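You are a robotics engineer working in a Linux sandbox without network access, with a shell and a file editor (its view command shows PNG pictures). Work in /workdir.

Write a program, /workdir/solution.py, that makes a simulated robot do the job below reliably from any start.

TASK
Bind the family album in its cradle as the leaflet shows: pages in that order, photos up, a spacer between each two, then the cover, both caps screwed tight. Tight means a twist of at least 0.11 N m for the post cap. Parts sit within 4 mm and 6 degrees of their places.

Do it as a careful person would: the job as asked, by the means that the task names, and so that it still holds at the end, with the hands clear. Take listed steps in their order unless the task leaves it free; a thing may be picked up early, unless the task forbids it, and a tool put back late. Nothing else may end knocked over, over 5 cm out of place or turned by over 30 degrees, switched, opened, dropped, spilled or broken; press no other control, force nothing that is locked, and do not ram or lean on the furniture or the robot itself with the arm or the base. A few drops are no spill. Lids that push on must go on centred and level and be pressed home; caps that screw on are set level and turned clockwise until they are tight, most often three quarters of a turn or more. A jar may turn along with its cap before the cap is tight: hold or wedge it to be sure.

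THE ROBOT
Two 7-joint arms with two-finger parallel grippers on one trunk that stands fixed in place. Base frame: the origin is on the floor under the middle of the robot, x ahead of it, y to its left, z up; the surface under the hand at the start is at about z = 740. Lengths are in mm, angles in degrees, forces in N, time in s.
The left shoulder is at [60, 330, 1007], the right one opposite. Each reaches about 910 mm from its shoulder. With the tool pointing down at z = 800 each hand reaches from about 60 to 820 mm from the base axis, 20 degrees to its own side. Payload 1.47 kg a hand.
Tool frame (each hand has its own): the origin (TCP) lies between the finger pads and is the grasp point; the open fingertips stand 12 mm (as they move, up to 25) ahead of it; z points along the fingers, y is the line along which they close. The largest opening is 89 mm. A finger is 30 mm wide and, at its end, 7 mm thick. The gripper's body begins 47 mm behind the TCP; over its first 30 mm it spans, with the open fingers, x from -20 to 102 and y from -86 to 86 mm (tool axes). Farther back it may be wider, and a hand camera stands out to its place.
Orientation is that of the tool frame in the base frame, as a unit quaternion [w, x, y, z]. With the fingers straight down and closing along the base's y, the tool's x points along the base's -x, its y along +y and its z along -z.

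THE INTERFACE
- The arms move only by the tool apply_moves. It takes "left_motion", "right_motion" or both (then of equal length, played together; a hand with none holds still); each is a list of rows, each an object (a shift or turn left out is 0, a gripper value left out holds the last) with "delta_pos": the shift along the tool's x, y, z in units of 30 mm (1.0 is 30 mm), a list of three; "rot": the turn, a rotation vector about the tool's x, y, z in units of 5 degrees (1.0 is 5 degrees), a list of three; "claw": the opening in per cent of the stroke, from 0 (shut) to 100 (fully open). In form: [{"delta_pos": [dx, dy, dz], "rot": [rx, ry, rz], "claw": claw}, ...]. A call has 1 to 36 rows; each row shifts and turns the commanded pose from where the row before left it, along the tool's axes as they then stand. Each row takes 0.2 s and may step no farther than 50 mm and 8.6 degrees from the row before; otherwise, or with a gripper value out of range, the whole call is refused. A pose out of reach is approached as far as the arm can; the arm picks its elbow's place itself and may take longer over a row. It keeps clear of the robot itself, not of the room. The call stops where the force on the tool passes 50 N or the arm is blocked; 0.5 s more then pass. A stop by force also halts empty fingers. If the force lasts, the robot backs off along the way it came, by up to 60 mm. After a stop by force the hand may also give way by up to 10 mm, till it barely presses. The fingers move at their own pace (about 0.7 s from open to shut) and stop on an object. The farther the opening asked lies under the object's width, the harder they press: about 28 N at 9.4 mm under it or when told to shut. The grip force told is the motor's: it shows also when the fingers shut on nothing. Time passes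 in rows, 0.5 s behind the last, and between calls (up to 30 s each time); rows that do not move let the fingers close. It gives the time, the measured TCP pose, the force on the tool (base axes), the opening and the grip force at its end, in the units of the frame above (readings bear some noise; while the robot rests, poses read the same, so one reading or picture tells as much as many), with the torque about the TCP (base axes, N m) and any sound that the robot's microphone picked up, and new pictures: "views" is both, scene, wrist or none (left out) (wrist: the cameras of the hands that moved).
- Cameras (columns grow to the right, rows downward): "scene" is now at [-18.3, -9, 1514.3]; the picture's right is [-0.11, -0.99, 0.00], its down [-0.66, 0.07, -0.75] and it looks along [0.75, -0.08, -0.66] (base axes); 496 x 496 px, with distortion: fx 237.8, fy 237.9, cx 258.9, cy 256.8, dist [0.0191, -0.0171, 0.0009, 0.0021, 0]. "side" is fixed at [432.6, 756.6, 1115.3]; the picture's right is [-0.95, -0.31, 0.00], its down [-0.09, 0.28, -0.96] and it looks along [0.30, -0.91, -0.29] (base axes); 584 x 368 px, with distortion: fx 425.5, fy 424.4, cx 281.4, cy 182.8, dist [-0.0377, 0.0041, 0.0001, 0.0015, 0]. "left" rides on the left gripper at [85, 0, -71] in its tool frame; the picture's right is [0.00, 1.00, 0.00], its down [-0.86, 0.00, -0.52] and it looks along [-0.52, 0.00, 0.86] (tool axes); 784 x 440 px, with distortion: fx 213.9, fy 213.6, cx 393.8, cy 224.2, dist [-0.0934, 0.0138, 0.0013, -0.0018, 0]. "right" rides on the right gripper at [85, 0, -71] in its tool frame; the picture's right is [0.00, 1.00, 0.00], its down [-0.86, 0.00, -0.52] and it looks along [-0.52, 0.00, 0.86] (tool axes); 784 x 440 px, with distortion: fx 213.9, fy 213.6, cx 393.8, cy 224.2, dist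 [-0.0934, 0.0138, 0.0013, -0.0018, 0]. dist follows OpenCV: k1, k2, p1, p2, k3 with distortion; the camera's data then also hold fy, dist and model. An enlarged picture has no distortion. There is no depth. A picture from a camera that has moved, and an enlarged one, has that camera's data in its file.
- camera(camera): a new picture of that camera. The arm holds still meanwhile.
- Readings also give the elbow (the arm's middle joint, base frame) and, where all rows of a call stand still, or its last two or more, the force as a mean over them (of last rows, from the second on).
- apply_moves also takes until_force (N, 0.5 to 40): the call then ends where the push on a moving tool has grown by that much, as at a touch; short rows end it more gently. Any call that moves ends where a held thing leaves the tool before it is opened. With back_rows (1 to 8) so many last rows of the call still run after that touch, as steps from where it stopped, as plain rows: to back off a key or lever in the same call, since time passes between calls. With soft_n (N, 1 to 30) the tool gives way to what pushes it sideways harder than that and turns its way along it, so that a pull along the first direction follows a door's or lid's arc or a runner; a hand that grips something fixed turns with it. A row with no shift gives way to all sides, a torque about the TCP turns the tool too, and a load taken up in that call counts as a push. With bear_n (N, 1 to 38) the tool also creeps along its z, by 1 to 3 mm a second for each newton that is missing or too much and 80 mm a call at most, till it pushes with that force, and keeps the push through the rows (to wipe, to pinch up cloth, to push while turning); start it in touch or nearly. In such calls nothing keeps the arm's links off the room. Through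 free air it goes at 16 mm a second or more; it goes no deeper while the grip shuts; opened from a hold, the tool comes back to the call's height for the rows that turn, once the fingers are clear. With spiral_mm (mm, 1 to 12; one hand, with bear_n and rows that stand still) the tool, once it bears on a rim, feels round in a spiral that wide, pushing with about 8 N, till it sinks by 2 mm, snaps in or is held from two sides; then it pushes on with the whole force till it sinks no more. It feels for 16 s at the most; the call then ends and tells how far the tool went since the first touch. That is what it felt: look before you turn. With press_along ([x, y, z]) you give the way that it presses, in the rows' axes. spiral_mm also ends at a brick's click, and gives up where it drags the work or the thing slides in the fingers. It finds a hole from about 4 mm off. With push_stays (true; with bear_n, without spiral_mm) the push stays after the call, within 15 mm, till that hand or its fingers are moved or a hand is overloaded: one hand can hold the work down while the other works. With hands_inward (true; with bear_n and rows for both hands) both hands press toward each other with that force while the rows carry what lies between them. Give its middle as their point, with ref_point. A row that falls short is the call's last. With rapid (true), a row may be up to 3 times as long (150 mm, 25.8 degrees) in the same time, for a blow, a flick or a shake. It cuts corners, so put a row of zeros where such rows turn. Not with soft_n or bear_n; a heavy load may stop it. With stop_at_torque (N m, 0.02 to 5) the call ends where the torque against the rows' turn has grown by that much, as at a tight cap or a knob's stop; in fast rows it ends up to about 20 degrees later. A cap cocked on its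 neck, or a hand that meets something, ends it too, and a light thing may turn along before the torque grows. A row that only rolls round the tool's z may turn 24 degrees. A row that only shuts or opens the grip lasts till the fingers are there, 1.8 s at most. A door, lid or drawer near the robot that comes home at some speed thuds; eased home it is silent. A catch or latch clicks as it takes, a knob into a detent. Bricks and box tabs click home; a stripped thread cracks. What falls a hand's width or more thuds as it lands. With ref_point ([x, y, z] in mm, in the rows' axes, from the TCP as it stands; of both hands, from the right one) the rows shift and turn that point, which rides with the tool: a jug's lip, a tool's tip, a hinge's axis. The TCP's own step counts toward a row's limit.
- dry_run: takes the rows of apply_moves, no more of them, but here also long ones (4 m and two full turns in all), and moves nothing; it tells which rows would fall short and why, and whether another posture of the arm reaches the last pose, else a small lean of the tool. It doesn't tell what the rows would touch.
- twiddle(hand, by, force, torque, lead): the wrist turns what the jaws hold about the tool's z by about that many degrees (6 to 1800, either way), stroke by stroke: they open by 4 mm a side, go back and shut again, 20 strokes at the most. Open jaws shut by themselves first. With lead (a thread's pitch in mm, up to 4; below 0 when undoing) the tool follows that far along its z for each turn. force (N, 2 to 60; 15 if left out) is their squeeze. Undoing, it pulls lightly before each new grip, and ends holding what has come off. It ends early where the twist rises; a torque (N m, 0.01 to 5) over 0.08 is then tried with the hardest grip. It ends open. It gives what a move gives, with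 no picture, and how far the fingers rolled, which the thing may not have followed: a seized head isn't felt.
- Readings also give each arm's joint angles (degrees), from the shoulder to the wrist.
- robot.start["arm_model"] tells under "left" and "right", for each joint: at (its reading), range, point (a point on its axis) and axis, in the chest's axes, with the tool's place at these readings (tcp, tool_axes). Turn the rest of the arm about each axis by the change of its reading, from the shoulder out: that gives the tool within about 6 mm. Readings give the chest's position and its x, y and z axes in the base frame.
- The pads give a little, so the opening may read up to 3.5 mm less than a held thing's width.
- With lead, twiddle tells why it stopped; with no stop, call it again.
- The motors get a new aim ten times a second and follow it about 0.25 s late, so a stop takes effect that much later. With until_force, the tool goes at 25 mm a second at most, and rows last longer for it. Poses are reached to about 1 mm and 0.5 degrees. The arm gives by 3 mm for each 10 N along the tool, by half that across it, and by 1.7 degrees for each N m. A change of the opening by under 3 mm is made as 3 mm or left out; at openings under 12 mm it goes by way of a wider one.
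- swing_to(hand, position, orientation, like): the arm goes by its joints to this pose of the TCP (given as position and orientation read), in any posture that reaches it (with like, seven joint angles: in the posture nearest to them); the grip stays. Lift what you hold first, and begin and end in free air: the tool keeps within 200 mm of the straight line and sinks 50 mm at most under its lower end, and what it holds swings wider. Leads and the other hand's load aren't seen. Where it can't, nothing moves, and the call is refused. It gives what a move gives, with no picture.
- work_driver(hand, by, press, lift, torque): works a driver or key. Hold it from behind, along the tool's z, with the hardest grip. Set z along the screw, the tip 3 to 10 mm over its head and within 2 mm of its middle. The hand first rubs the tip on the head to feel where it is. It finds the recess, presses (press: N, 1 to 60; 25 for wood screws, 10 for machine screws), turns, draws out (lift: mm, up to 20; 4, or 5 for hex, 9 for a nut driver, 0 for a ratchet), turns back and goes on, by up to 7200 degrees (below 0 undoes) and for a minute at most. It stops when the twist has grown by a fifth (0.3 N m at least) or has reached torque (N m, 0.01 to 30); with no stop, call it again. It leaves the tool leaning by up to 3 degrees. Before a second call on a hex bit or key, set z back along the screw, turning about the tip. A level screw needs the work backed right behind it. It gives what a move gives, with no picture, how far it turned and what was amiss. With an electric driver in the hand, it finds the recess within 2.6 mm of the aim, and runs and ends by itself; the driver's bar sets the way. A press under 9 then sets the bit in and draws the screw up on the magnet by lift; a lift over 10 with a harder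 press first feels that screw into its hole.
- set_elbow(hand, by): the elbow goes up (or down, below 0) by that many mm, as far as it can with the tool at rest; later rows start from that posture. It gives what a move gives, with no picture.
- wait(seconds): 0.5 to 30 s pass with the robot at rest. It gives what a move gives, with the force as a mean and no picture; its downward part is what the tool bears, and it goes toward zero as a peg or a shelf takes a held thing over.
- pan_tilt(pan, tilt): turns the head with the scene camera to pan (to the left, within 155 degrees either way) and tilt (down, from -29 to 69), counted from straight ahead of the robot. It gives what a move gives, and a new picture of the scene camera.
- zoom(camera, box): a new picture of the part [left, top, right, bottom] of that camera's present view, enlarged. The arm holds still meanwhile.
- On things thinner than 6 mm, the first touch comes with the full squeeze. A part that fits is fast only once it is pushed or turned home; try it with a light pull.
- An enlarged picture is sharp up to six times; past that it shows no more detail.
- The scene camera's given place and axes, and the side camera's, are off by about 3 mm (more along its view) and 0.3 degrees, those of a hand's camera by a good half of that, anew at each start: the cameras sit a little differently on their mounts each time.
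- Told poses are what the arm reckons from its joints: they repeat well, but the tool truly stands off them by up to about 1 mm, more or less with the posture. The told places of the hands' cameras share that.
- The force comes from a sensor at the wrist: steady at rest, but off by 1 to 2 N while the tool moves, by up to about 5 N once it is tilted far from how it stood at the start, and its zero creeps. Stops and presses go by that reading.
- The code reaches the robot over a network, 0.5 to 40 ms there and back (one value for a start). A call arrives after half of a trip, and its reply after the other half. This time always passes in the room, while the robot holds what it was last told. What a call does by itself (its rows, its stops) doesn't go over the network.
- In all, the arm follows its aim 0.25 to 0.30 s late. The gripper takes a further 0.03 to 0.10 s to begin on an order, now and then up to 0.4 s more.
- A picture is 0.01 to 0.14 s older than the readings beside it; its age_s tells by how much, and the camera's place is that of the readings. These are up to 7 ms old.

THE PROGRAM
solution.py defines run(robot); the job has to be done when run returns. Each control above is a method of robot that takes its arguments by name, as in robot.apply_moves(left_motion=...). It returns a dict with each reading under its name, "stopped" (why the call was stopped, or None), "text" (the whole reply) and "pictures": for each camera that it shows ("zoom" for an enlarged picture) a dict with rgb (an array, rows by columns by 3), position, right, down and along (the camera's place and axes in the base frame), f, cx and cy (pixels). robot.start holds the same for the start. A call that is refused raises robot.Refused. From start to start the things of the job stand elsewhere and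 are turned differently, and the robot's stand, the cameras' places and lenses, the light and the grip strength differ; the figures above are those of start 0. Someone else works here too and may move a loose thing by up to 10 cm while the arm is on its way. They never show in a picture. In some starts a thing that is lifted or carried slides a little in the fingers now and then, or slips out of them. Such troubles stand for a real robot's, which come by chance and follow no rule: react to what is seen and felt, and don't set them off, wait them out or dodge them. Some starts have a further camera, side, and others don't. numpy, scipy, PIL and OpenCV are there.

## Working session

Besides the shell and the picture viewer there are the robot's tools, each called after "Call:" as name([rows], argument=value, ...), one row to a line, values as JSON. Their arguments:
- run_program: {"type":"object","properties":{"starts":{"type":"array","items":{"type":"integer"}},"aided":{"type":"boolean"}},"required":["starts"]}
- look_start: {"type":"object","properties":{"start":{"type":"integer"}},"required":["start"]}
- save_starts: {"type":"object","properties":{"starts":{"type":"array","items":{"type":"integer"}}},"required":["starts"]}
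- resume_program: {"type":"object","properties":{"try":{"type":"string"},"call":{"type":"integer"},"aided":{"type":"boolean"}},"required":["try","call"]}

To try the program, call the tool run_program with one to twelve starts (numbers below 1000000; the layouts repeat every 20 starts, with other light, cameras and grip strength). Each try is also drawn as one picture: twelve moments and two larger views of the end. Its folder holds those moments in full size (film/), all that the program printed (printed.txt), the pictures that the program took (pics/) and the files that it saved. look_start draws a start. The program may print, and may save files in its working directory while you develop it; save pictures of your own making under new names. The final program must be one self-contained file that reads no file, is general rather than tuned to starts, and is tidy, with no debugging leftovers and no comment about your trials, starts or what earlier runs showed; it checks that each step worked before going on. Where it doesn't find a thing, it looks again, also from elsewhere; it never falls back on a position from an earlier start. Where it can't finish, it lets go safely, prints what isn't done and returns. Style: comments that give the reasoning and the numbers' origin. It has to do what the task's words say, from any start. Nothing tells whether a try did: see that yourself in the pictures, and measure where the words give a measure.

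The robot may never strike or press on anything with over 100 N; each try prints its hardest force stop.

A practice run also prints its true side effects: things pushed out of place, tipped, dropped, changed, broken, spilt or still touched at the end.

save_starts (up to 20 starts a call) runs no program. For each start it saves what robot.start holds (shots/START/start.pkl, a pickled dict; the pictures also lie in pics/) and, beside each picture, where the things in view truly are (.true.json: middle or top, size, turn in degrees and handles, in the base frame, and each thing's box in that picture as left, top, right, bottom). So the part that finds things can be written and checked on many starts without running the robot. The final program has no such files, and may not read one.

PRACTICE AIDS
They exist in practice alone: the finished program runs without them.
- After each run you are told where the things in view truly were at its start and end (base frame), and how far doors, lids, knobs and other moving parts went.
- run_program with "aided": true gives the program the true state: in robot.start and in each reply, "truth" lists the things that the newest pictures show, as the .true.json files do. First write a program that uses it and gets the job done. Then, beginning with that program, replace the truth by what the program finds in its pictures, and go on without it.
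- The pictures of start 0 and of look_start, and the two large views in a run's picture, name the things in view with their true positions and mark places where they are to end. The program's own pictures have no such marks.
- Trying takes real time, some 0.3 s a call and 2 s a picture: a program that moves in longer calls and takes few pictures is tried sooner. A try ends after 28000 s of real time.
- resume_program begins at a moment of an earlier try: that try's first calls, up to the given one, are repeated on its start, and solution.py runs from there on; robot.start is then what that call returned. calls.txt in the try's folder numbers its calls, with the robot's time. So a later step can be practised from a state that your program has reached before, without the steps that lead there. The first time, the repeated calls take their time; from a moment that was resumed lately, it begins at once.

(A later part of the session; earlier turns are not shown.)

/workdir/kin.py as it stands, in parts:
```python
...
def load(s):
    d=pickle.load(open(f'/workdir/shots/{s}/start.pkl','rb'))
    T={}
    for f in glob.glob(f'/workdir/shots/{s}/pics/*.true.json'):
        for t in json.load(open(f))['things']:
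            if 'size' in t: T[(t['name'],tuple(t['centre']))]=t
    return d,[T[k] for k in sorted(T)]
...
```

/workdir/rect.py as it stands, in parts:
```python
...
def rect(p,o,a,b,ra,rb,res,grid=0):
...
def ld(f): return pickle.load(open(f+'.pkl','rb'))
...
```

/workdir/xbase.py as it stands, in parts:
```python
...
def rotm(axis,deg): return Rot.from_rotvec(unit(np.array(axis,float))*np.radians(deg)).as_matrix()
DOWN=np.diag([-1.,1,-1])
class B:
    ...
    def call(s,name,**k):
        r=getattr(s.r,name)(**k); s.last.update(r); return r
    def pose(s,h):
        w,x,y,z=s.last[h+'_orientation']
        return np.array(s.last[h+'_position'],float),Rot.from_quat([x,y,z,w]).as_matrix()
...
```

Call:
run_program(starts=[2], aided=true)

```text
start 2: the program ran to its end; ended at 49 s after 61 calls; force stops 0; side effects: none; picture: runs/007_start2/film.png
truly, at the start (base frame, mm): album page middle [430.0, -271.0, 840.0], turned -9.0 degrees; spacer strip middle [522.0, 335.0, 756.0], turned -90.0 degrees; album page middle [513.0, -285.0, 840.0], turned -9.0 degrees; spacer strip middle [522.0, 280.0, 756.0], turned -90.0 degrees; album page middle [389.0, -264.0, 840.0], turned -9.0 degrees; spacer strip middle [522.0, 225.0, 756.0], turned -90.0 degrees; album page middle [473.0, -278.0, 840.0], turned -9.0 degrees; album cover middle [548.0, -291.0, 840.0], turned 170.0 degrees; post cap middle [432.0, 315.0, 750.0], turned 90.0 degrees; post cap middle [432.0, 245.0, 750.0], turned 90.0 degrees; album back middle [510.0, 20.0, 800.0], turned -90.0 degrees; binding cradle middle [510.0, 20.0, 765.0], turned -90.0 degrees; page rack middle [466.0, -277.0, 758.0], turned -99.0 degrees; binding tray middle [500.0, 280.0, 747.0],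 turned -90.0 degrees; album leaflet middle [790.0, 53.0, 873.0], turned -106.0 degrees
truly, at the end (base frame, mm): album page middle [430.0, -271.0, 840.0], turned -9.0 degrees; spacer strip middle [522.0, 335.0, 756.0], turned -90.0 degrees; album page middle [513.0, -285.0, 840.0], turned -9.0 degrees; spacer strip middle [522.0, 280.0, 756.0], turned -90.0 degrees; album page middle [389.0, -264.0, 840.0], turned -9.0 degrees; spacer strip middle [522.0, 225.0, 756.0], turned -90.0 degrees; album page middle [473.0, -278.0, 840.0], turned -9.0 degrees; album cover middle [548.0, -291.0, 840.0], turned 170.0 degrees; post cap middle [432.0, 315.0, 750.0], turned 90.0 degrees; post cap middle [432.0, 245.0, 750.0], turned 90.0 degrees; binding tray middle [500.0, 280.0, 747.0], turned -90.0 degrees; teal t-shirt middle [680.0, 573.0, 776.0], its own corners (two of the hem, then the upper outer ends) [[685.0, 494.0, 745.0], [677.0, 566.0, 745.0], [779.0, 623.0, 745.0], [604.0, 518.0, 745.0]], the middle of its top edge [703.0, 657.0, 749.0], 20% lying open; washing tub middle [690.0, 570.0, 775.0], turned 0.0 degrees; binding cradle middle [510.0, 20.0, 765.0], turned -90.0 degrees; album back middle [510.0, 20.0, 800.0], turned -90.0 degrees; page rack middle [466.0, -277.0, 758.0], turned -99.0 degrees
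0] F [-0.2, -0.1, 0.0] w 88.9 None
0 cmd [0. 0. 0.] told [ 0.4  0.1 -0.3] after wait [ 0.5  0.2 -0.3] [-0.002, -0.707, 0.708, -0.001] [522.4 265.1 881.2]
1 cmd [0. 0. 0.] told [ 0.5  0.2 -0.3] after wait [ 0.5  0.2 -0.3] [-0.002, -0.707, 0.708, -0.001] [522.4 265.2 881.2]
2 cmd [ -0. -10.   0.] told [ -0.2 -10.1  -0.1] after wait [-0.2 -9.9  0. ] [-0.002, -0.707, 0.708, -0.001] [521.9 255.1 881.2]
3 cmd [0. 0. 0.] told [ 0.2  0.2 -0.2] after wait [ 0.3  0.  -0.2] [-0.002, -0.707, 0.708, -0.001] [522.6 265.2 881.5]
4 cmd [-10.   0.   0.] told [-10.2   0.4  -0.1] after wait [-9.9 -0.4 -0.2] [-0.002, -0.707, 0.708, -0.001] [511.9 265.2 881.4]
5 cmd [0. 0. 0.] told [ 0.2  0.4 -0.7] after wait [ 0.1  0.4 -0.5] [-0.002, -0.707, 0.708, -0.001] [522.2 265.3 881.1]
6 cmd [-0.  -0.3  0. ] told [ 0.1 -0.6 -0.5] after wait [ 0.1 -0.5 -0.4] [-0.002, -0.707, 0.708, -0.001] [522.3 264.2 881. ]
7 cmd [-0.  -0.6  0. ] told [ 0.1 -0.6 -0.4] after wait [ 0.1 -0.6 -0.4] [-0.002, -0.707, 0.708, -0.001] [522.3 264.3 881.1]
8 cmd [-0.  -0.9  0. ] told [ 0.1 -0.6 -0.4] after wait [ 0.1 -0.6 -0.4] [-0.002, -0.707, 0.708, -0.001] [522.3 264.3 881.1]
9 cmd [-0.  -1.2  0. ] told [ 0.1 -0.6 -0.4] after wait [ 0.1 -0.6 -0.4] [-0.002, -0.707, 0.708, -0.001] [522.3 264.3 881.1]
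10 cmd [-0.  -0.9  0. ] told [ 0.1 -0.6 -0.4] after wait [ 0.1 -0.6 -0.4] [-0.002, -0.707, 0.708, -0.001] [522.3 264.3 881.1]
11 cmd [-0.  -0.6  0. ] told [ 0.1 -0.6 -0.4] after wait [ 0.1 -0.6 -0.4] [-0.002, -0.707, 0.708, -0.001] [522.3 264.3 881.1]
12 cmd [-0.  -0.3  0. ] told [ 0.1 -0.6 -0.4] after wait [ 0.1 -0.6 -0.4] [-0.002, -0.707, 0.708, -0.001] [522.3 264.3 881.1]
13 cmd [0. 0. 0.] told [ 0.   0.6 -0.6] after wait [ 0.   0.6 -0.6] [-0.002, -0.707, 0.708, -0.001] [522.3 265.4 881.1]
14 cmd [-0.5  0.   0. ] told [ 0.   0.5 -0.6] after wait [ 0.   0.6 -0.6] [-0.002, -0.707, 0.708, -0.001] [522.3 265.3 881.1]
15 cmd [-1.  0.  0.] told [-1.   0.5 -0.5] after wait [-1.   0.5 -0.6] [-0.002, -0.707, 0.708, -0.001] [521.4 265.3 881. ]
16 cmd [-0.5  0.   0. ] told [-1.   0.5 -0.5] after wait [-1.   0.5 -0.5] [-0.002, -0.707, 0.708, -0.001] [521.5 265.3 881. ]
17 cmd [0. 0. 0.] told [ 0.2  0.4 -0.4] after wait [ 0.2  0.5 -0.4] [-0.002, -0.707, 0.708, -0.001] [522.2 265.3 880.9]
18 cmd [ 0.  0. 10.] told [-0.3  0.4  9.7] after wait [-0.2  0.4  9.8] [-0.002, -0.707, 0.708, -0.001] [521.6 265.3 891.4]
19 cmd [0. 0. 0.] told [ 0.6  0.5 -0.1] after wait [0.4 0.6 0. ] [-0.002, -0.707, 0.708, -0.001] [522.7 265.6 881.7]
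```

```bash
cd /workdir; python3 - <<'E'
from rect import *
np.set_printoptions(precision=2,suppress=True)
p0=ld('runs/007_start2/m00')
ref=None
for i in range(20):
    p=ld('runs/007_start2/m%02d'%i)
    q=dict(p); q['position']=p0['position'].copy()
    for k in('right','down','along'): q[k]=p0[k]
    if i==18: continue
    im=rect(q,[522,280,758],[1,0,0],[0,1,0],(-60,60),(-25,25),0.1)
    g=cv2.cvtColor(im,cv2.COLOR_BGR2GRAY).astype(np.float32)
    if ref is None: ref=g[120:-120,120:-120]; cv2.imwrite('v/a.png',im)
    m=cv2.matchTemplate(g,ref,cv2.TM_CCOEFF_NORMED); y,x=np.unravel_index(m.argmax(),m.shape)
    def sp(a,b,c): return 0.5*(a-c)/(a-2*b+c)
    d=-np.array([x+sp(*m[y,x-1:x+2])-120,y+sp(*m[y-1:y+2,x])-120])*0.1
    print(i,'true move',d,'told cam',p['position']-p0['position'],p['along'],p['right'],p['f'],p['cx'],p['cy'])
E
```

```text
0 true move [-0. -0.] told cam [0. 0. 0.] [ 0.    0.52 -0.86] [-1.  0.  0.] 469.0 388.0 456.9
1 true move [0.02 0.11] told cam [0.  0.1 0. ] [-0.    0.52 -0.86] [-1.  0.  0.] 468.2 387.9 459.0
2 true move [-0.4  -9.79] told cam [ -0.5 -10.    0. ] [ 0.    0.52 -0.86] [-1.  0.  0.] 478.4 392.3 415.0
3 true move [-0.   0.3] told cam [0.2 0.1 0.3] [-0.    0.51 -0.86] [-1.  0.  0.] 468.5 389.3 459.0
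4 true move [-10.16   0.53] told cam [-10.5   0.1   0.2] [ 0.    0.52 -0.86] [-1.  0.  0.] 467.3 442.1 459.2
5 true move [-0.21  0.29] told cam [-0.2  0.2 -0.1] [-0.    0.52 -0.86] [-1.  0.  0.] 468.5 389.3 459.0
6 true move [-0.11 -0.59] told cam [-0.1 -0.9 -0.2] [-0.    0.52 -0.86] [-1.  0.  0.] 469.8 390.7 454.7
7 true move [-0.15 -0.57] told cam [-0.1 -0.8 -0.1] [-0.    0.52 -0.86] [-1.  0.  0.] 469.8 390.7 454.7
8 true move [-0.15 -0.57] told cam [-0.1 -0.8 -0.1] [-0.    0.52 -0.86] [-1.  0.  0.] 469.8 390.7 454.7
9 true move [-0.14 -0.58] told cam [-0.1 -0.8 -0.1] [-0.    0.52 -0.86] [-1.  0.  0.] 469.8 390.7 454.7
10 true move [-0.14 -0.58] told cam [-0.1 -0.8 -0.1] [-0.    0.52 -0.86] [-1.  0.  0.] 469.8 390.7 454.7
11 true move [-0.14 -0.58] told cam [-0.1 -0.8 -0.1] [-0.    0.52 -0.86] [-1.  0.  0.] 469.8 390.7 454.7
12 true move [-0.14 -0.58] told cam [-0.1 -0.8 -0.1] [-0.    0.52 -0.86] [-1.  0.  0.] 469.8 390.7 454.7
13 true move [-0.1   0.54] told cam [-0.1  0.3 -0.1] [-0.    0.52 -0.86] [-1.  0.  0.] 468.5 390.7 459.0
14 true move [-0.1   0.42] told cam [-0.1  0.2 -0.1] [ 0.    0.52 -0.86] [-1.  0.  0.] 468.5 390.7 459.0
15 true move [-1.08  0.53] told cam [-1.   0.2 -0.2] [ 0.    0.52 -0.86] [-1.  0.  0.] 469.2 396.2 459.1
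16 true move [-1.07  0.5 ] told cam [-0.9  0.2 -0.2] [ 0.    0.52 -0.86] [-1.  0.  0.] 469.2 396.2 459.1
17 true move [-0.09  0.42] told cam [-0.2  0.2 -0.3] [ 0.    0.52 -0.86] [-1.  0.  0.] 468.5 389.3 459.0
19 true move [0.2  0.56] told cam [0.3 0.5 0.5] [-0.    0.52 -0.86] [-1.  0.  0.] 468.2 387.9 459.0
```

```bash
cd /workdir; cat > an2.py <<'E'
from aik import *
np.set_printoptions(precision=0,suppress=True,linewidth=190)
def stretch(hand,p,R):
    S=np.array([60,-330 if hand=='right' else 330,1007.]); d=p-247*R[:,2]-S
    al=d@R[:,2]; return np.hypot(al,np.sqrt(d@d-al*al)-76)
def G(phi,cam):
    c,s=np.cos(np.radians(phi)),np.sin(np.radians(phi))
    z=np.array([-c,s,0]); x=cam*np.array([-s,-c,0]); return np.stack([x,np.cross(z,x),z],1)
for s in range(20):
    d,T=load(s)
    sheets=[t for t in T if t['name'] in('album page','album cover')]
    line=f'{s:2d}'
    for t in (sheets[-1],sheets[0]):
        yaw=t['yaw']+(180 if 'cover' in t['name'] else 0)
        Rr=rotm([0,0,1],yaw)@rotm([0,1,0],90-t['tilt'])@np.array([[0,0,-1],[0,1,0],[1,0,0.]])
        line+=' |'
        for phi in (-45,-30,-15,0,15,30,45):
            line+=' %3d'%max(stretch('right',t['centre']+Rr@[94+l,-25,-1.5],Rr@G(phi,-1)) for l in (0,32))
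    st=[t for t in T if 'strip' in t['name']]; back=[t for t in T if t['name']=='album back']; C=np.array(back[0]['centre'] if back else [710,70,800.])
    D=np.diag([1.,-1,-1])
    line+=' | strips %d'%max(stretch('left',np.array(t['centre'])+[0,0,45],D) for t in st)
    line+=' mid %d far %d'%(stretch('left',C+[0,78,45],D),stretch('left',C+[40,78,45],D))
    print(line)
E
python3 an2.py
```

```text
 0 | 672 668 662 655 647 640 633 | 680 672 664 656 650 644 641 | strips 605 mid 638 far 674
 1 | 525 523 520 517 514 510 507 | 535 528 522 518 514 512 511 | strips 441 mid 505 far 539
 2 | 492 482 471 458 445 434 423 | 500 486 472 458 445 435 427 | strips 399 mid 438 far 473
 3 | 596 576 552 526 500 475 453 | 603 579 553 526 500 477 458 | strips 448 mid 449 far 487
 4 | 631 631 631 631 630 629 627 | 641 637 634 632 631 631 632 | strips 566 mid 557 far 595
 5 | 547 555 563 572 580 588 594 | 555 559 565 572 581 590 600 | strips 501 mid 572 far 606
 6 | 662 658 654 649 643 637 632 | 672 664 657 650 644 639 637 | strips 606 mid 638 far 674
 7 | 648 645 642 637 633 628 623 | 658 651 644 638 633 629 627 | strips 552 mid 545 far 583
 8 | 539 558 580 602 625 645 662 | 550 564 582 603 624 645 664 | strips 575 mid 573 far 610
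 9 | 503 495 486 476 466 456 448 | 511 500 488 476 466 458 452 | strips 425 mid 438 far 473
10 | 501 508 516 524 533 540 546 | 511 514 518 524 532 540 549 | strips 412 mid 463 far 501
11 | 584 569 550 530 510 491 474 | 591 572 551 530 510 492 478 | strips 433 mid 449 far 487
12 | 602 580 553 523 493 465 440 | 609 583 554 523 493 466 444 | strips 438 mid 463 far 501
13 | 671 667 661 654 646 639 632 | 680 671 662 654 646 640 636 | strips 650 mid 605 far 643
14 | 598 591 584 575 566 557 550 | 606 596 585 575 566 558 553 | strips 493 mid 510 far 548
15 | 522 519 516 513 509 506 503 | 530 524 518 512 509 506 506 | strips 494 mid 482 far 518
16 | 437 457 480 504 527 549 567 | 446 462 482 504 528 551 572 | strips 445 mid 505 far 539
17 | 582 590 600 609 619 627 634 | 593 597 602 610 619 628 637 | strips 544 mid 557 far 595
18 | 564 557 549 540 531 522 514 | 572 561 550 540 530 522 517 | strips 433 mid 463 far 501
19 | 548 559 572 585 598 610 619 | 558 565 574 585 598 610 622 | strips 522 mid 548 far 584
```

```bash
cd /workdir; cat > e6.py <<'E'
def run(robot):
    b=B(robot)
    Rs=rotm([0,0,1],70)@rotm([0,1,0],-10)@DOWN
    b.line('left',[522,280,900],Rs)
    p0,R0=b.pose('left')
    def go(rows):
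        b.call('apply_moves',left_motion=rows)
        p,R=b.pose('left'); return np.r_[R0.T@(p-p0),np.degrees(Rot.from_matrix(R0.T@R).as_rotvec())]
    for ax in range(3):
        o=[]
        for i in range(16):
            d=[0,0,0]; d[ax]=0.3/30; o.append(go([{'delta_pos':d}]))
        print('pos',ax); print(np.array(o).T[:3].round(1))
    for ax in (0,2):
        o=[]
        for i in range(16):
            d=[0,0,0]; d[ax]=0.15/5; o.append(go([{'rot':d}]))
        print('rot',ax); print(np.array(o).T[[0,1,2,3+ax]].round(1))
    o=[]
    for i in range(16):
        o.append(go([{'delta_pos':[0,0,-5/30]},{'delta_pos':[0.3/30,0,5/30]}]))
    print('detour'); print(np.array(o).T[:3].round(1))
    o=[]
    for i in range(12):
        p=p0+R0@[0.3*i,0,0]
        x,y,z,w=Rot.from_matrix(R0).as_quat()
        b.call('swing_to',hand='left',position=p.tolist(),orientation=[w,x,y,z]); pp,R=b.pose('left'); o.append(R0.T@(pp-p0))
    print('swing'); print(np.array(o).T.round(1),b.last['time'])
E
cat xbase.py e6.py > solution.py
```

```text
(no output)
```

Call:
run_program(starts=[2], aided=true)

```text
start 2: the program ran to its end; ended at 87 s after 109 calls; force stops 0; side effects: none; picture: runs/008_start2/film.png
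truly, at the start (base frame, mm): album page middle [430.0, -271.0, 840.0], turned -9.0 degrees; spacer strip middle [522.0, 335.0, 756.0], turned -90.0 degrees; album page middle [513.0, -285.0, 840.0], turned -9.0 degrees; spacer strip middle [522.0, 280.0, 756.0], turned -90.0 degrees; album page middle [389.0, -264.0, 840.0], turned -9.0 degrees; spacer strip middle [522.0, 225.0, 756.0], turned -90.0 degrees; album page middle [473.0, -278.0, 840.0], turned -9.0 degrees; album cover middle [548.0, -291.0, 840.0], turned 170.0 degrees; post cap middle [432.0, 315.0, 750.0], turned 90.0 degrees; post cap middle [432.0, 245.0, 750.0], turned 90.0 degrees; album back middle [510.0, 20.0, 800.0], turned -90.0 degrees; binding cradle middle [510.0, 20.0, 765.0], turned -90.0 degrees; page rack middle [466.0, -277.0, 758.0], turned -99.0 degrees; binding tray middle [500.0, 280.0, 747.0], turned -90.0 degrees; album leaflet middle [790.0, 53.0, 873.0], turned -106.0 degrees
truly, at the end (base frame, mm): album page middle [430.0, -271.0, 840.0], turned -9.0 degrees; spacer strip middle [522.0, 335.0, 756.0], turned -90.0 degrees; album page middle [513.0, -285.0, 840.0], turned -9.0 degrees; spacer strip middle [522.0, 280.0, 756.0], turned -90.0 degrees; album page middle [389.0, -264.0, 840.0], turned -9.0 degrees; spacer strip middle [522.0, 225.0, 756.0], turned -90.0 degrees; album page middle [473.0, -278.0, 840.0], turned -9.0 degrees; album cover middle [548.0, -291.0, 840.0], turned 170.0 degrees; post cap middle [432.0, 315.0, 750.0], turned 90.0 degrees; post cap middle [432.0, 245.0, 750.0], turned 90.0 degrees; binding tray middle [500.0, 280.0, 747.0], turned -90.0 degrees; binding cradle middle [510.0, 20.0, 765.0], turned -90.0 degrees; album back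 middle [510.0, 20.0, 800.0], turned -90.0 degrees; album leaflet middle [790.0, 53.0, 873.0], turned -106.0 degrees; teal t-shirt middle [680.0, 573.0, 776.0], its own corners (two of the hem, then the upper outer ends) [[685.0, 494.0, 745.0], [677.0, 566.0, 745.0], [779.0, 623.0, 745.0], [604.0, 518.0, 745.0]], the middle of its top edge [703.0, 657.0, 749.0], 20% lying open; page rack middle [466.0, -277.0, 758.0], turned -99.0 degrees
line left err [0.1 0.3 0.2] ang [-0.34  0.09  0.06] q [14.8, 2.8, -4.8, 126.0, -12.5, 50.5, -92.1] F [0.2, 0.2, 0.0] w 88.9 None
pos 0
[[ 0.3  0.9  0.7  0.7  2.1  2.   2.   2.   3.3  3.1  3.1  4.2  3.8  3.8  5.1  5. ]
 [ 0.2 -0.   0.   0.  -0.3 -0.3 -0.3 -0.3  0.3  0.3  0.3  0.1  0.   0.1 -0.3 -0.3]
 [-0.1 -0.3 -0.2 -0.2 -0.3 -0.3 -0.3 -0.3 -0.8 -0.7 -0.7  0.2  0.   0.1  0.1  0.2]]
pos 1
[[ 5.2  5.2  5.2  5.2  5.3  5.3  5.4  4.7  4.8  4.8  4.8  5.   4.9  4.9  5.5  5.4]
 [ 0.5  0.5  0.5  0.5  1.6  1.6  1.6  3.   2.9  2.9  2.9  4.1  4.   4.   4.9  4.8]
 [-0.2 -0.2 -0.1 -0.2 -0.  -0.1 -0.1  0.2  0.1  0.2  0.2  0.1 -0.   0.1 -0.1 -0.1]]
pos 2
[[ 5.4  5.4  4.7  5.   5.   5.1  5.2  5.2  5.2  5.4  5.4  5.4  5.1  5.2  5.2  5.2]
 [ 4.8  4.8  5.1  5.   5.   5.   4.9  4.9  4.9  5.2  5.   5.   5.1  5.   5.   5. ]
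 [-0.1 -0.1  1.3  1.1  1.1  2.   1.9  1.9  1.9  3.2  3.   3.   4.2  4.2  4.2  4.2]]
rot 0
[[5.3 5.4 5.4 5.4 5.4 5.4 5.1 5.1 5.2 5.2 5.1 5.2 5.3 5.3 5.3 5.3]
 [5.  5.2 5.1 5.1 5.3 5.2 5.3 4.4 4.4 4.4 4.4 4.4 4.5 4.5 4.5 4.6]
 [4.9 5.1 5.1 5.1 5.1 5.1 5.1 5.1 5.  5.1 5.1 4.9 5.1 5.1 5.1 5. ]
 [0.5 0.5 0.5 0.5 1.  1.  1.2 1.6 1.6 1.6 1.6 2.1 2.1 2.1 2.1 2.6]]
rot 2
[[5.3 5.3 5.3 5.3 5.3 5.3 5.3 5.2 5.3 5.3 5.3 5.3 5.3 5.2 5.2 5.3]
 [4.7 4.7 4.7 4.7 4.7 4.7 4.7 4.7 4.7 4.7 4.6 4.6 4.6 4.6 4.6 4.6]
 [5.1 5.  5.1 5.1 5.  5.1 5.1 5.1 5.  5.  5.  5.  5.  5.1 5.  5. ]
 [0.2 0.2 0.2 0.6 0.6 0.6 0.6 1.2 1.2 1.2 1.8 1.8 1.8 2.3 2.3 2.3]]
detour
[[ 5.2  5.1  5.9  6.   6.3  6.8  7.1  7.1  7.5  7.9  8.1  9.   9.   9.2  9.1 10.1]
 [ 5.2  4.8  5.   4.9  4.5  5.2  4.8  4.6  5.2  4.9  5.1  4.7  5.1  5.   4.8  5. ]
 [ 4.9  4.6  4.3  5.   4.7  4.9  4.7  4.4  4.6  4.8  5.1  4.5  4.9  5.   4.9  4.6]]
swing
[[-0.1  0.4  0.4  0.4  1.8  1.6  1.6  2.6  2.3  2.3  2.3  3.3]
 [ 0.6  0.3  0.3  0.3 -0.2 -0.1 -0.1 -0.1 -0.1 -0.1 -0.1 -0.7]
 [ 0.3  0.1  0.1  0.1  0.1  0.1  0.1 -0.  -0.  -0.  -0.  -0.2]] 87.1
```

```bash
cd /workdir; cat runs/008_start2/printed.txt
```

```text
line left err [0.1 0.3 0.2] ang [-0.34  0.09  0.06] q [14.8, 2.8, -4.8, 126.0, -12.5, 50.5, -92.1] F [0.2, 0.2, 0.0] w 88.9 None
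pos 0
[[ 0.3  0.9  0.7  0.7  2.1  2.   2.   2.   3.3  3.1  3.1  4.2  3.8  3.8  5.1  5. ]
 [ 0.2 -0.   0.   0.  -0.3 -0.3 -0.3 -0.3  0.3  0.3  0.3  0.1  0.   0.1 -0.3 -0.3]
 [-0.1 -0.3 -0.2 -0.2 -0.3 -0.3 -0.3 -0.3 -0.8 -0.7 -0.7  0.2  0.   0.1  0.1  0.2]]
pos 1
[[ 5.2  5.2  5.2  5.2  5.3  5.3  5.4  4.7  4.8  4.8  4.8  5.   4.9  4.9  5.5  5.4]
 [ 0.5  0.5  0.5  0.5  1.6  1.6  1.6  3.   2.9  2.9  2.9  4.1  4.   4.   4.9  4.8]
 [-0.2 -0.2 -0.1 -0.2 -0.  -0.1 -0.1  0.2  0.1  0.2  0.2  0.1 -0.   0.1 -0.1 -0.1]]
pos 2
[[ 5.4  5.4  4.7  5.   5.   5.1  5.2  5.2  5.2  5.4  5.4  5.4  5.1  5.2  5.2  5.2]
 [ 4.8  4.8  5.1  5.   5.   5.   4.9  4.9  4.9  5.2  5.   5.   5.1  5.   5.   5. ]
 [-0.1 -0.1  1.3  1.1  1.1  2.   1.9  1.9  1.9  3.2  3.   3.   4.2  4.2  4.2  4.2]]
rot 0
[[5.3 5.4 5.4 5.4 5.4 5.4 5.1 5.1 5.2 5.2 5.1 5.2 5.3 5.3 5.3 5.3]
 [5.  5.2 5.1 5.1 5.3 5.2 5.3 4.4 4.4 4.4 4.4 4.4 4.5 4.5 4.5 4.6]
 [4.9 5.1 5.1 5.1 5.1 5.1 5.1 5.1 5.  5.1 5.1 4.9 5.1 5.1 5.1 5. ]
 [0.5 0.5 0.5 0.5 1.  1.  1.2 1.6 1.6 1.6 1.6 2.1 2.1 2.1 2.1 2.6]]
rot 2
[[5.3 5.3 5.3 5.3 5.3 5.3 5.3 5.2 5.3 5.3 5.3 5.3 5.3 5.2 5.2 5.3]
 [4.7 4.7 4.7 4.7 4.7 4.7 4.7 4.7 4.7 4.7 4.6 4.6 4.6 4.6 4.6 4.6]
 [5.1 5.  5.1 5.1 5.  5.1 5.1 5.1 5.  5.  5.  5.  5.  5.1 5.  5. ]
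 [0.2 0.2 0.2 0.6 0.6 0.6 0.6 1.2 1.2 1.2 1.8 1.8 1.8 2.3 2.3 2.3]]
detour
[[ 5.2  5.1  5.9  6.   6.3  6.8  7.1  7.1  7.5  7.9  8.1  9.   9.   9.2  9.1 10.1]
 [ 5.2  4.8  5.   4.9  4.5  5.2  4.8  4.6  5.2  4.9  5.1  4.7  5.1  5.   4.8  5. ]
 [ 4.9  4.6  4.3  5.   4.7  4.9  4.7  4.4  4.6  4.8  5.1  4.5  4.9  5.   4.9  4.6]]
swing
[[-0.1  0.4  0.4  0.4  1.8  1.6  1.6  2.6  2.3  2.3  2.3  3.3]
 [ 0.6  0.3  0.3  0.3 -0.2 -0.1 -0.1 -0.1 -0.1 -0.1 -0.1 -0.7]
 [ 0.3  0.1  0.1  0.1  0.1  0.1  0.1 -0.  -0.  -0.  -0.  -0.2]] 87.1
```

```bash
cd /workdir; mkdir -p src; cat > src/a_geom.py <<'E'
"""Bind the family album: four pages with spacers between them, the cover, two caps.

The right hand lifts each sheet out of the rack from above and passes it to the left
hand, which lays it over the posts from the robot's side (the rack leaves no room for
a level right hand).  The right hand's camera lines holes and posts up meanwhile.
The left hand sets the spacers and the caps under its own camera.

Lengths are in mm and angles in degrees, in the base frame unless said otherwise.
"""
import itertools

import cv2
import numpy as np
from scipy.optimize import linear_sum_assignment, minimize
from scipy.spatial.transform import Rotation

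X, Y, Z = np.eye(3)


class Trouble(Exception):
    """A step did not work."""


class Lost(Trouble):
    """A part is no longer in the fingers."""


# ---------------------------------------------------------------- geometry

def unit(v):
    return v / np.linalg.norm(v, axis=-1, keepdims=True)


def turn(axis, degrees):
    return Rotation.from_rotvec(unit(np.asarray(axis, float)) * np.radians(degrees)).as_matrix()


def heading(v):
    return np.degrees(np.arctan2(v[1], v[0]))


def level(degrees):
    """The level unit vector with this heading."""
    return turn(Z, degrees) @ X


def axes(x, z):
    return np.column_stack([x, np.cross(z, x), z])


class Pose:
    """A place and an orientation.  `a @ b` chains poses or maps points."""

    def __init__(self, p, R=np.eye(3)):
        self.p, self.R = np.array(p, float), np.array(R, float)

    def __matmul__(self, other):
        if isinstance(other, Pose):
            return Pose(self.p + self.R @ other.p, self.R @ other.R)
        return np.asarray(other, float) @ self.R.T + self.p

    def inverse(self):
        return Pose(-self.R.T @ self.p, self.R.T)

    def shifted(self, by):
        return Pose(self.p + by, self.R)

    def at_height(self, z):
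        return Pose([self.p[0], self.p[1], z], self.R)

    def backed(self, by):
        """Moved back along its own z."""
        return self.shifted(-by * self.R[:, 2])

    def turned(self, axis, degrees, about=None):
        about = self.p if about is None else about
        R = turn(axis, degrees)
        return Pose(about + R @ (self.p - about), R @ self.R)

    def twist_to(self, other):
        """The rotation vector (degrees, own axes) that leads to the other orientation."""
        return Rotation.from_matrix(self.R.T @ other.R).as_rotvec(degrees=True)

    def toward(self, other, share):
        R = Rotation.from_rotvec(self.twist_to(other) * share, degrees=True).as_matrix()
        return Pose(self.p + (other.p - self.p) * share, self.R @ R)

    def gap(self, other):
        return np.linalg.norm(other.p - self.p), np.linalg.norm(self.twist_to(other))


def downward(camera_heading, lean=0):
    """Fingers down, the camera on the given side, the tips swung that way by `lean`."""
    x = level(camera_heading)
    return turn(np.cross(x, Z), lean) @ axes(x, -Z)

E
cat > src/b_robot.py <<'E'

# ---------------------------------------------------------------- the robot

# Link lengths, read off robot.start["arm_model"] with all joints at zero: (along, across).
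UPPER_ARM, FOREARM, WRIST = (293.0, 52.5), (342.5, 77.5), (247.0, 76.0)
FULL_STRETCH = 645   # shoulder to wrist; the straight arm spans 648.8
EASY_STRETCH = 628   # up to here the elbow is bent enough to follow rows well
STROKE = 89.0        # the largest opening
TIP = 24.0           # nearly shut fingertips stand this far ahead of the TCP
ROW_TIME = 0.2


class Hand:
    """One arm with its gripper.  Rows are relative, so it keeps the commanded pose."""

    def __init__(self, cell, name):
        self.cell, self.name = cell, name
        self.side = 1 if name == "right" else -1
        model = cell.state["arm_model"][name]
        self.low, self.high = np.array(model["range"]).T
        self.shoulder = np.array(cell.state["chest position"]) + model["point"][0]
        self.aim = self.pose

    def read(self, what):
        return np.array(self.cell.state[f"{self.name}_{what}"], float)

    @property
    def pose(self):
        w, x, y, z = self.read("orientation")
        return Pose(self.read("position"), Rotation.from_quat([x, y, z, w]).as_matrix())

    @property
    def width(self):
        return float(self.read("width"))

    def stretch(self, pose):
        """The least distance from shoulder to wrist with which a pose can be held."""
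        d = pose.backed(WRIST[0]).p - self.shoulder
        along = d @ pose.R[:, 2]
        return np.hypot(along, np.sqrt(d @ d - along ** 2) - WRIST[1])

    def postures(self, pose):
        """All joint sets that reach a pose, with elbow and wrist places.

        The last joint fixes the wrist.  The forearm then has to be square to the sixth
        axis and at a known angle to the line from the shoulder, which leaves two ways.
        """
        def dot(a, b):
            return (a * b).sum(-1, keepdims=True)

        def angle(a, b, about):
            return np.arctan2(dot(np.cross(a, b), about), dot(a, b))

        x, y, z = pose.R.T
        q7 = np.radians(np.arange(-174, 175, 3.0))[:, None]
        c, s = np.cos(q7 * self.side), np.sin(q7 * self.side)
        x6, y6 = s * y - c * x, -s * x - c * y
        wrist = pose.p - WRIST[0] * z + WRIST[1] * x6
        span = np.linalg.norm(wrist - self.shoulder, axis=1, keepdims=True)
        line = (wrist - self.shoulder) / span
        upper, fore = np.hypot(*UPPER_ARM), np.hypot(*FOREARM)
        found = []
        with np.errstate(invalid="ignore"):
            cone = (np.arccos((fore ** 2 + span ** 2 - upper ** 2) / (2 * fore * span))
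                    + np.arctan2(FOREARM[1], FOREARM[0]))
            a, b = dot(line, z), dot(line, x6)
            for way, flip in itertools.product((1, -1), repeat=2):
                q6 = -np.arctan2(b, a) - way * np.arccos(np.cos(cone) / np.hypot(a, b))
                z5 = np.cos(q6) * z - np.sin(q6) * x6
                x4 = np.cos(cone) * unit(z5 - dot(z5, line) * line) - np.sin(cone) * line
                y4 = np.cross(z5, x4)
                elbow = wrist - FOREARM[0] * z5 + FOREARM[1] * x4
                up = unit(elbow - self.shoulder)
                z3 = (UPPER_ARM[0] * up - UPPER_ARM[1] * np.cross(y4, up)) / upper
                q1 = np.arctan2(flip * z3[:, 1:2], flip * z3[:, :1])
                y2 = np.hstack([-np.sin(q1), np.cos(q1), 0 * q1])
                q = np.degrees(np.hstack([
                    self.side * q1, flip * np.arccos(z3[:, 2:]), self.side * angle(y2, y4, z3),
                    angle(z3, z5, y4) % (2 * np.pi), self.side * angle(y4, y6, z5),
                    (q6 + np.pi) % (2 * np.pi) - np.pi, q7]))
                found.append(np.hstack([q, elbow])[((q > self.low) & (q < self.high)).all(1)])
        found = np.vstack(found)
        return found[:, :7], found[:, 7:]

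    def swing(self, pose):
        """Go by the joints, into the plainest posture: elbow up, joints off their ends."""
        q, elbow = self.postures(pose)
        if not len(q):
            raise Trouble(f"the {self.name} hand cannot reach {pose.p.round()}")
        room = np.minimum(q - self.low, self.high - q).min(1)
        # A sixth joint below zero would hang the wrist under a level tool.
        merit = np.minimum(room, 45) + elbow[:, 2] / 5 - np.abs(q[:, 2]) / 4 - 200 * (q[:, 5] < 10)
        x, y, z, w = Rotation.from_matrix(pose.R).as_quat()
        reply = self.cell.call("swing_to", hand=self.name, position=pose.p.tolist(),
                               orientation=[w, x, y, z], like=q[np.argmax(merit)].tolist())
        self.arrive(pose, reply["stopped"])

    def move(self, *poses, speed=200, spin=40, width=None, **stops):
        """Go straight through the poses (mm/s, degrees/s).  With a stop condition,
        tell whether it was met; any other stop is trouble."""
        rows, last = [], self.aim
        for goal in poses:
            far, round_ = last.gap(goal)
            count = max(1, int(np.ceil(max(far / speed, round_ / spin) / ROW_TIME - 0.01)))
            start = last
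            for i in range(count):
                step = start.toward(goal, (i + 1) / count)
                row = {"delta_pos": (last.R.T @ (step.p - last.p) / 30).tolist(),
                       "rot": (last.twist_to(step) / 5).tolist()}
                if width is not None:
                    row["claw"] = min(100, 100 * width / STROKE)
                rows.append((row, step))
                last = step
        for first in range(0, len(rows), 36):
            part = rows[first:first + 36]
            motion = {f"{self.name}_motion": [row for row, _ in part]}
            stopped = self.cell.call("apply_moves", **motion, **stops)["stopped"]
            if stopped and stops and "asked" in stopped:
                self.aim = self.pose
                return True
            self.arrive(part[-1][1], stopped)
        return False

    def arrive(self, goal, stopped):
        far, round_ = self.pose.gap(goal)
        if stopped or far > 4 or round_ > 3:
            self.aim = self.pose
            raise Trouble(f"the {self.name} hand did not get to {goal.p.round()}: "
                          f"{stopped or f'{far:.0f} mm and {round_:.0f} degrees short'}")
        self.aim = goal

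    def grip(self, width):
        self.move(self.aim, width=width)


class View:
    """A picture with its camera's geometry."""

    def __init__(self, picture):
        self.rgb = picture["rgb"]
        self.pose = Pose(picture["position"],
                         np.column_stack([picture[k] for k in ("right", "down", "along")]))
        self.f = np.array([picture["f"], picture.get("fy", picture["f"])])
        self.centre = np.array([picture["cx"], picture["cy"]])
        self.dist = picture.get("dist")

    def project(self, points):
        q = (np.asarray(points, float) - self.pose.p) @ self.pose.R
        xy = q[..., :2] / np.maximum(q[..., 2:], 1)
        if self.dist is not None:
            # Only used to aim a zoom, so the radial terms are enough.
            r2 = np.minimum((xy ** 2).sum(-1, keepdims=True), 5)
            xy = xy * (1 + self.dist[0] * r2 + self.dist[1] * r2 ** 2)
        return self.centre + self.f * xy

    def on_plane(self, point, plane_point, normal=Z):
        """Where the line of sight through a point meets a plane."""
        ray = point - self.pose.p
        return self.pose.p + ray * (((plane_point - self.pose.p) @ normal) / (ray @ normal))[..., None]


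class Cell:
    """The robot with its latest readings and its cameras."""

    def __init__(self, robot):
        self.robot, self.state = robot, dict(robot.start)
        self.left, self.right = Hand(self, "left"), Hand(self, "right")
        self.hands = {"left": self.left, "right": self.right}
        self.cameras = {name: View(picture) for name, picture in robot.start["pictures"].items()}
        self.mounts = {name: hand.pose.inverse() @ self.cameras[name].pose
                       for name, hand in self.hands.items()}

    def call(self, control, **arguments):
        try:
            reply = getattr(self.robot, control)(**arguments)
        except self.robot.Refused as why:
            raise Trouble(f"{control} was refused: {why}") from None
        self.state.update(reply)
        return reply

    def turn_head(self, point):
        d = point - self.cameras["scene"].pose.p
        tilt = np.degrees(np.arctan2(-d[2], np.hypot(d[0], d[1])))
        reply = self.call("pan_tilt", pan=float(heading(d)), tilt=float(min(tilt, 68)))
        self.cameras["scene"] = View(reply["pictures"]["scene"])

    def look(self, camera, points, margin):
        """An enlarged picture that holds the points and a margin round them."""
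        whole = self.cameras[camera]
        if camera in self.hands:
            whole.pose = self.hands[camera].pose @ self.mounts[camera]
        ring = margin * np.array([level(a) for a in range(0, 360, 45)])
        pixels = whole.project((np.reshape(points, (-1, 1, 3)) + ring).reshape(-1, 3))
        size = np.array(whole.rgb.shape[1::-1])
        low, high = np.clip(pixels.min(0), 0, size), np.clip(pixels.max(0), 0, size)
        half = np.maximum(high - low, size / 6) / 2   # pictures are sharp up to six times
        middle = np.clip((low + high) / 2, half, size - half)
        box = np.round([*(middle - half), *(middle + half)]).astype(int).tolist()
        return View(self.call("zoom", camera=camera, box=box)["pictures"]["zoom"])

E
cat > src/dev.py <<'E'

# ---- development hooks
import pickle as _pk, sys as _sys
np.set_printoptions(precision=2,suppress=True,linewidth=170)
_N=[0]; _look=Cell.look; _call=Cell.call
def _look2(self,camera,points,margin):
    v=_look(self,camera,points,margin); _N[0]+=1
    tag='%03d_%s'%(_N[0],globals().get('TAG') or _sys._getframe(1).f_code.co_name); globals()['TAG']=None
    cv2.imwrite(tag+'.jpg',v.rgb[:,:,::-1],[1,95])
    _pk.dump(dict(pic=self.state['pictures']['zoom'],points=np.array(points),camera=camera,state={k:x for k,x in self.state.items() if k not in('pictures','arm_model','text')}),open(tag+'.pkl','wb'))
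    v.tag=tag
    return v
Cell.look=_look2
_LOG=open('log.txt','w'); _C=[0]
def _call2(self,control,**a):
    _C[0]+=1
    r=_call(self,control,**a)
    h=a.get('hand') or ('left' if 'left_motion' in a else 'right' if 'right_motion' in a else None)
    if h:
        s=self.state; f=_sys._getframe(1); names=[]
        while f and len(names)<3:
            if f.f_code.co_name not in('move','grip'): names.append('%s:%d'%(f.f_code.co_name,f.f_lineno))
            f=f.f_back
        _LOG.write('%d t%.0f %s %s p%s q%s F%s T%s w%.1f g%.0f %s %s %s\n'%(_C[0],s['time'],h[0],names[0]+'<'+names[1],s[h+'_position'],[round(x) for x in s[h+'_joint angles']],s[h+'_ft_force'],s[h+'_ft_torque'],s[h+'_width'],s[h+'_grasp_force'],('like%s'%[round(x) for x in a['like']]) if 'like' in a else '',r['stopped'] or '',{k:v for k,v in r.items() if 'sound' in k or 'hear' in k} or '')); _LOG.flush()
    return r
Cell.call=_call2
def tag(t): globals()['TAG']=t
E
cat > src/x1.py <<'E'
TABLE=740.
SHEET_CORNERS=np.array([[u,v,0] for u in(-90,90) for v in (-65,65)],float)
def truth(cell,name):
    return sorted([t for t in cell.T if t['name']==name],key=lambda t:t['centre'])
def sheet_pose(t):
    yaw=t['yaw']+(180 if 'cover' in t['name'] else 0)
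    P=Pose(t['centre'],turn(Z,yaw)@turn(Y,90-t['tilt'])@axes(Z,-X))
    return P@Pose([0,0,-1.5 if t['size'][2]==5 else 0])
def top_grip(slant):
    R=turn(Z,-slant)@axes(Y,-X)
    return Pose(np.array([90-20+slant**2/125,-25,0])-TIP*R[:,2],R)
def over(pose,grip,z):
    low=(pose@grip.inverse()@SHEET_CORNERS)[:,2].min()
    return pose.shifted((z-low)*Z)
def plan_pick(hand,sheet):
    best=None
    for tip,slant in itertools.product((0,1.5,3),(0,12,-12,25,-25)):
        grip=top_grip(slant)
        tipped=sheet.turned(sheet.R[:,1],-tip,sheet@[-90,0,0])
        hold=tipped@grip
        free=hold.shifted(34*tipped.R[:,0])
        for swing,shift in itertools.product((0,30,-30,60,-60,80,-80),(0,50,-50,100,-100)):
            out=free.turned(tipped.R[:,2],-swing).shifted(shift*tipped.R[:,1])
            low=(out@grip.inverse()@SHEET_CORNERS)[:,2].min()
            out=out.shifted((TABLE+205-low)/tipped.R[2,0]*tipped.R[:,0])
            if abs(slant+swing)>95 or out.p[2]<TABLE+260: continue
            path=[free.toward(out,s) for s in np.linspace(0,1,7)]
            if min((p@grip.inverse()@SHEET_CORNERS)[:,2].min() for p in path)<TABLE+41: continue
            st=max(hand.stretch(p) for p in path+[hold])
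            cost=max(st-EASY_STRETCH+8,0)*3+abs(slant)/3+abs(swing)/8+tip*3+abs(shift)/25
            if best is None or cost<best[0]: best=(cost,st,tip,slant,swing,shift,grip,hold,free,out)
    print('plan',best[:6])
    return best[6:]
def observer(hand,target,height=190):
    az=heading(target-hand.shoulder)
    R=downward(az,32)
    return Pose(target+height*Z-R@[85,0,-71],R)
def run(robot):
    cell=Cell(robot); L,R=cell.left,cell.right
    for h in (L,R):
        h.move(h.aim.at_height(max(1080,h.aim.p[2])))
        h.swing(Pose([330,-480*h.side,1100],downward(0)))
    cell.turn_head(np.array([650,0,760.]))
    tag('survey'); cell.look('scene',[[330,-470,740],[330,560,740],[1100,-400,1010],[1100,400,1010]],0)
    cell.T=cell.state['truth']
    C=np.array(truth(cell,'album back')[0]['centre'],float); C[2]=815; mid=C+[0,78,0]
    tag('leaflet'); cell.look('scene',[C+[180,-150,-75],C+[380,260,190],C+[380,-200,190]],20)
    sheets=truth(cell,'album page')+truth(cell,'album cover')
    tag('rackscene'); cell.look('scene',[sheet_pose(t)@SHEET_CORNERS for t in sheets],30)
    sheet=sheet_pose(sheets[3])
    grip,hold,free,out=plan_pick(R,sheet)
    pre=(sheet@grip); pre=Pose(pre.p,hold.R)
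    high=pre.shifted(90*Z).turned(sheet.R[:,1],-20)
    R.swing(high.shifted([-60,0,30])); R.move(high)
    tops=[sheet_pose(t)@SHEET_CORNERS[2:] for t in sheets]
    tag('rackhigh'); cell.look('right',tops,40)
    near=pre.shifted(38*Z).turned(sheet.R[:,1],-4)
    R.move(near,width=24)
    tag('racknear'); cell.look('right',sheet@SHEET_CORNERS[2:],40)
    R.move(pre,speed=50)
    R.move(hold,speed=30,width=8); R.grip(0)
    tag('held'); cell.look('side',sheet@SHEET_CORNERS,60)
    R.move(free,speed=50); R.move(out,speed=100,spin=30)
    page=Pose([513,-20,1035],axes(Z,Y))
    goal=page@grip
    R.move(*[over(out.toward(goal,s),grip,945) for s in np.linspace(0.1,1,10)])
    side=Pose([45,-65+22-TIP,0],axes(-X,Y))
    take=page@side
    L.swing(take.backed(70).shifted([0,200,0])); L.move(take.backed(70),width=30)
    tag('ho_left'); cell.look('left',page@SHEET_CORNERS,40)
    L.move(take,speed=80); L.grip(0)
    tag('ho_side'); cell.look('side',page@SHEET_CORNERS,150)
    R.grip(30); R.move(R.aim.backed(40),R.aim.backed(40).shifted([-40,-170,-30]),width=89)
    flat=Pose(mid,turn(X,-7)@axes(-Y,Z))@Pose([78,0,0])
    wait=(flat@side).shifted([0,-22,7])
    L.move(wait.at_height(1000)); L.move(wait.shifted(40*Z)); L.move(wait,speed=60)
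    ob=observer(R,mid+[0,-11,0]); R.move(ob.shifted([0,0,60]),ob)
    tag('align'); cell.look('right',[mid+[40,0,0],mid+[-40,0,0],mid+[40,-22,0],mid+[-40,-22,0]],14)
    tag('align_side'); cell.look('side',[mid,wait.p,wait.backed(250).p],60)
    L.move(wait.shifted([0,22,0]),speed=50)
    tag('over'); cell.look('right',[mid+[40,0,0],mid+[-40,0,0]],14)
E
cat src/a_geom.py src/b_robot.py src/dev.py src/x1.py > solution.py
```

```text
(no output)
```

Call:
run_program(starts=[0], aided=true)

```text
start 0: the program crashed; ended at 10 s after 6 calls; force stops 0; side effects: none; picture: runs/009_start0/film.png
truly, at the start (base frame, mm): album page middle [642.0, -303.0, 840.0], turned -7.0 degrees; spacer strip middle [722.0, 285.0, 756.0], turned -90.0 degrees; album page middle [725.0, -312.0, 840.0], turned -7.0 degrees; spacer strip middle [722.0, 230.0, 756.0], turned -90.0 degrees; album page middle [600.0, -298.0, 840.0], turned -7.0 degrees; spacer strip middle [722.0, 175.0, 756.0], turned -90.0 degrees; album page middle [685.0, -307.0, 840.0], turned -7.0 degrees; album cover middle [761.0, -316.0, 840.0], turned 173.0 degrees; post cap middle [621.0, 265.0, 750.0], turned 124.0 degrees; post cap middle [632.0, 195.0, 750.0], turned 90.0 degrees; page rack middle [678.0, -307.0, 758.0], turned -97.0 degrees; album back middle [710.0, -30.0, 800.0], turned -90.0 degrees; binding cradle middle [710.0, -30.0, 765.0], turned -90.0 degrees; binding tray middle [700.0, 230.0, 747.0], turned -90.0 degrees
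truly, at the end (base frame, mm): album page middle [642.0, -303.0, 840.0], turned -7.0 degrees; spacer strip middle [722.0, 285.0, 756.0], turned -90.0 degrees; album page middle [725.0, -312.0, 840.0], turned -7.0 degrees; spacer strip middle [722.0, 230.0, 756.0], turned -90.0 degrees; album page middle [600.0, -298.0, 840.0], turned -7.0 degrees; spacer strip middle [722.0, 175.0, 756.0], turned -90.0 degrees; album page middle [685.0, -307.0, 840.0], turned -7.0 degrees; album cover middle [761.0, -316.0, 840.0], turned 173.0 degrees; post cap middle [621.0, 265.0, 750.0], turned 124.0 degrees; post cap middle [632.0, 195.0, 750.0], turned 90.0 degrees
Traceback (most recent call last):
  File "solution.py", line 369, in run
    C=np.array(truth(cell,'album back')[0]['centre'],float); C[2]=815; mid=C+[0,78,0]
               ~~~~~~~~~~~~~~~~~~~~~~~~^^^
IndexError: list index out of range
```

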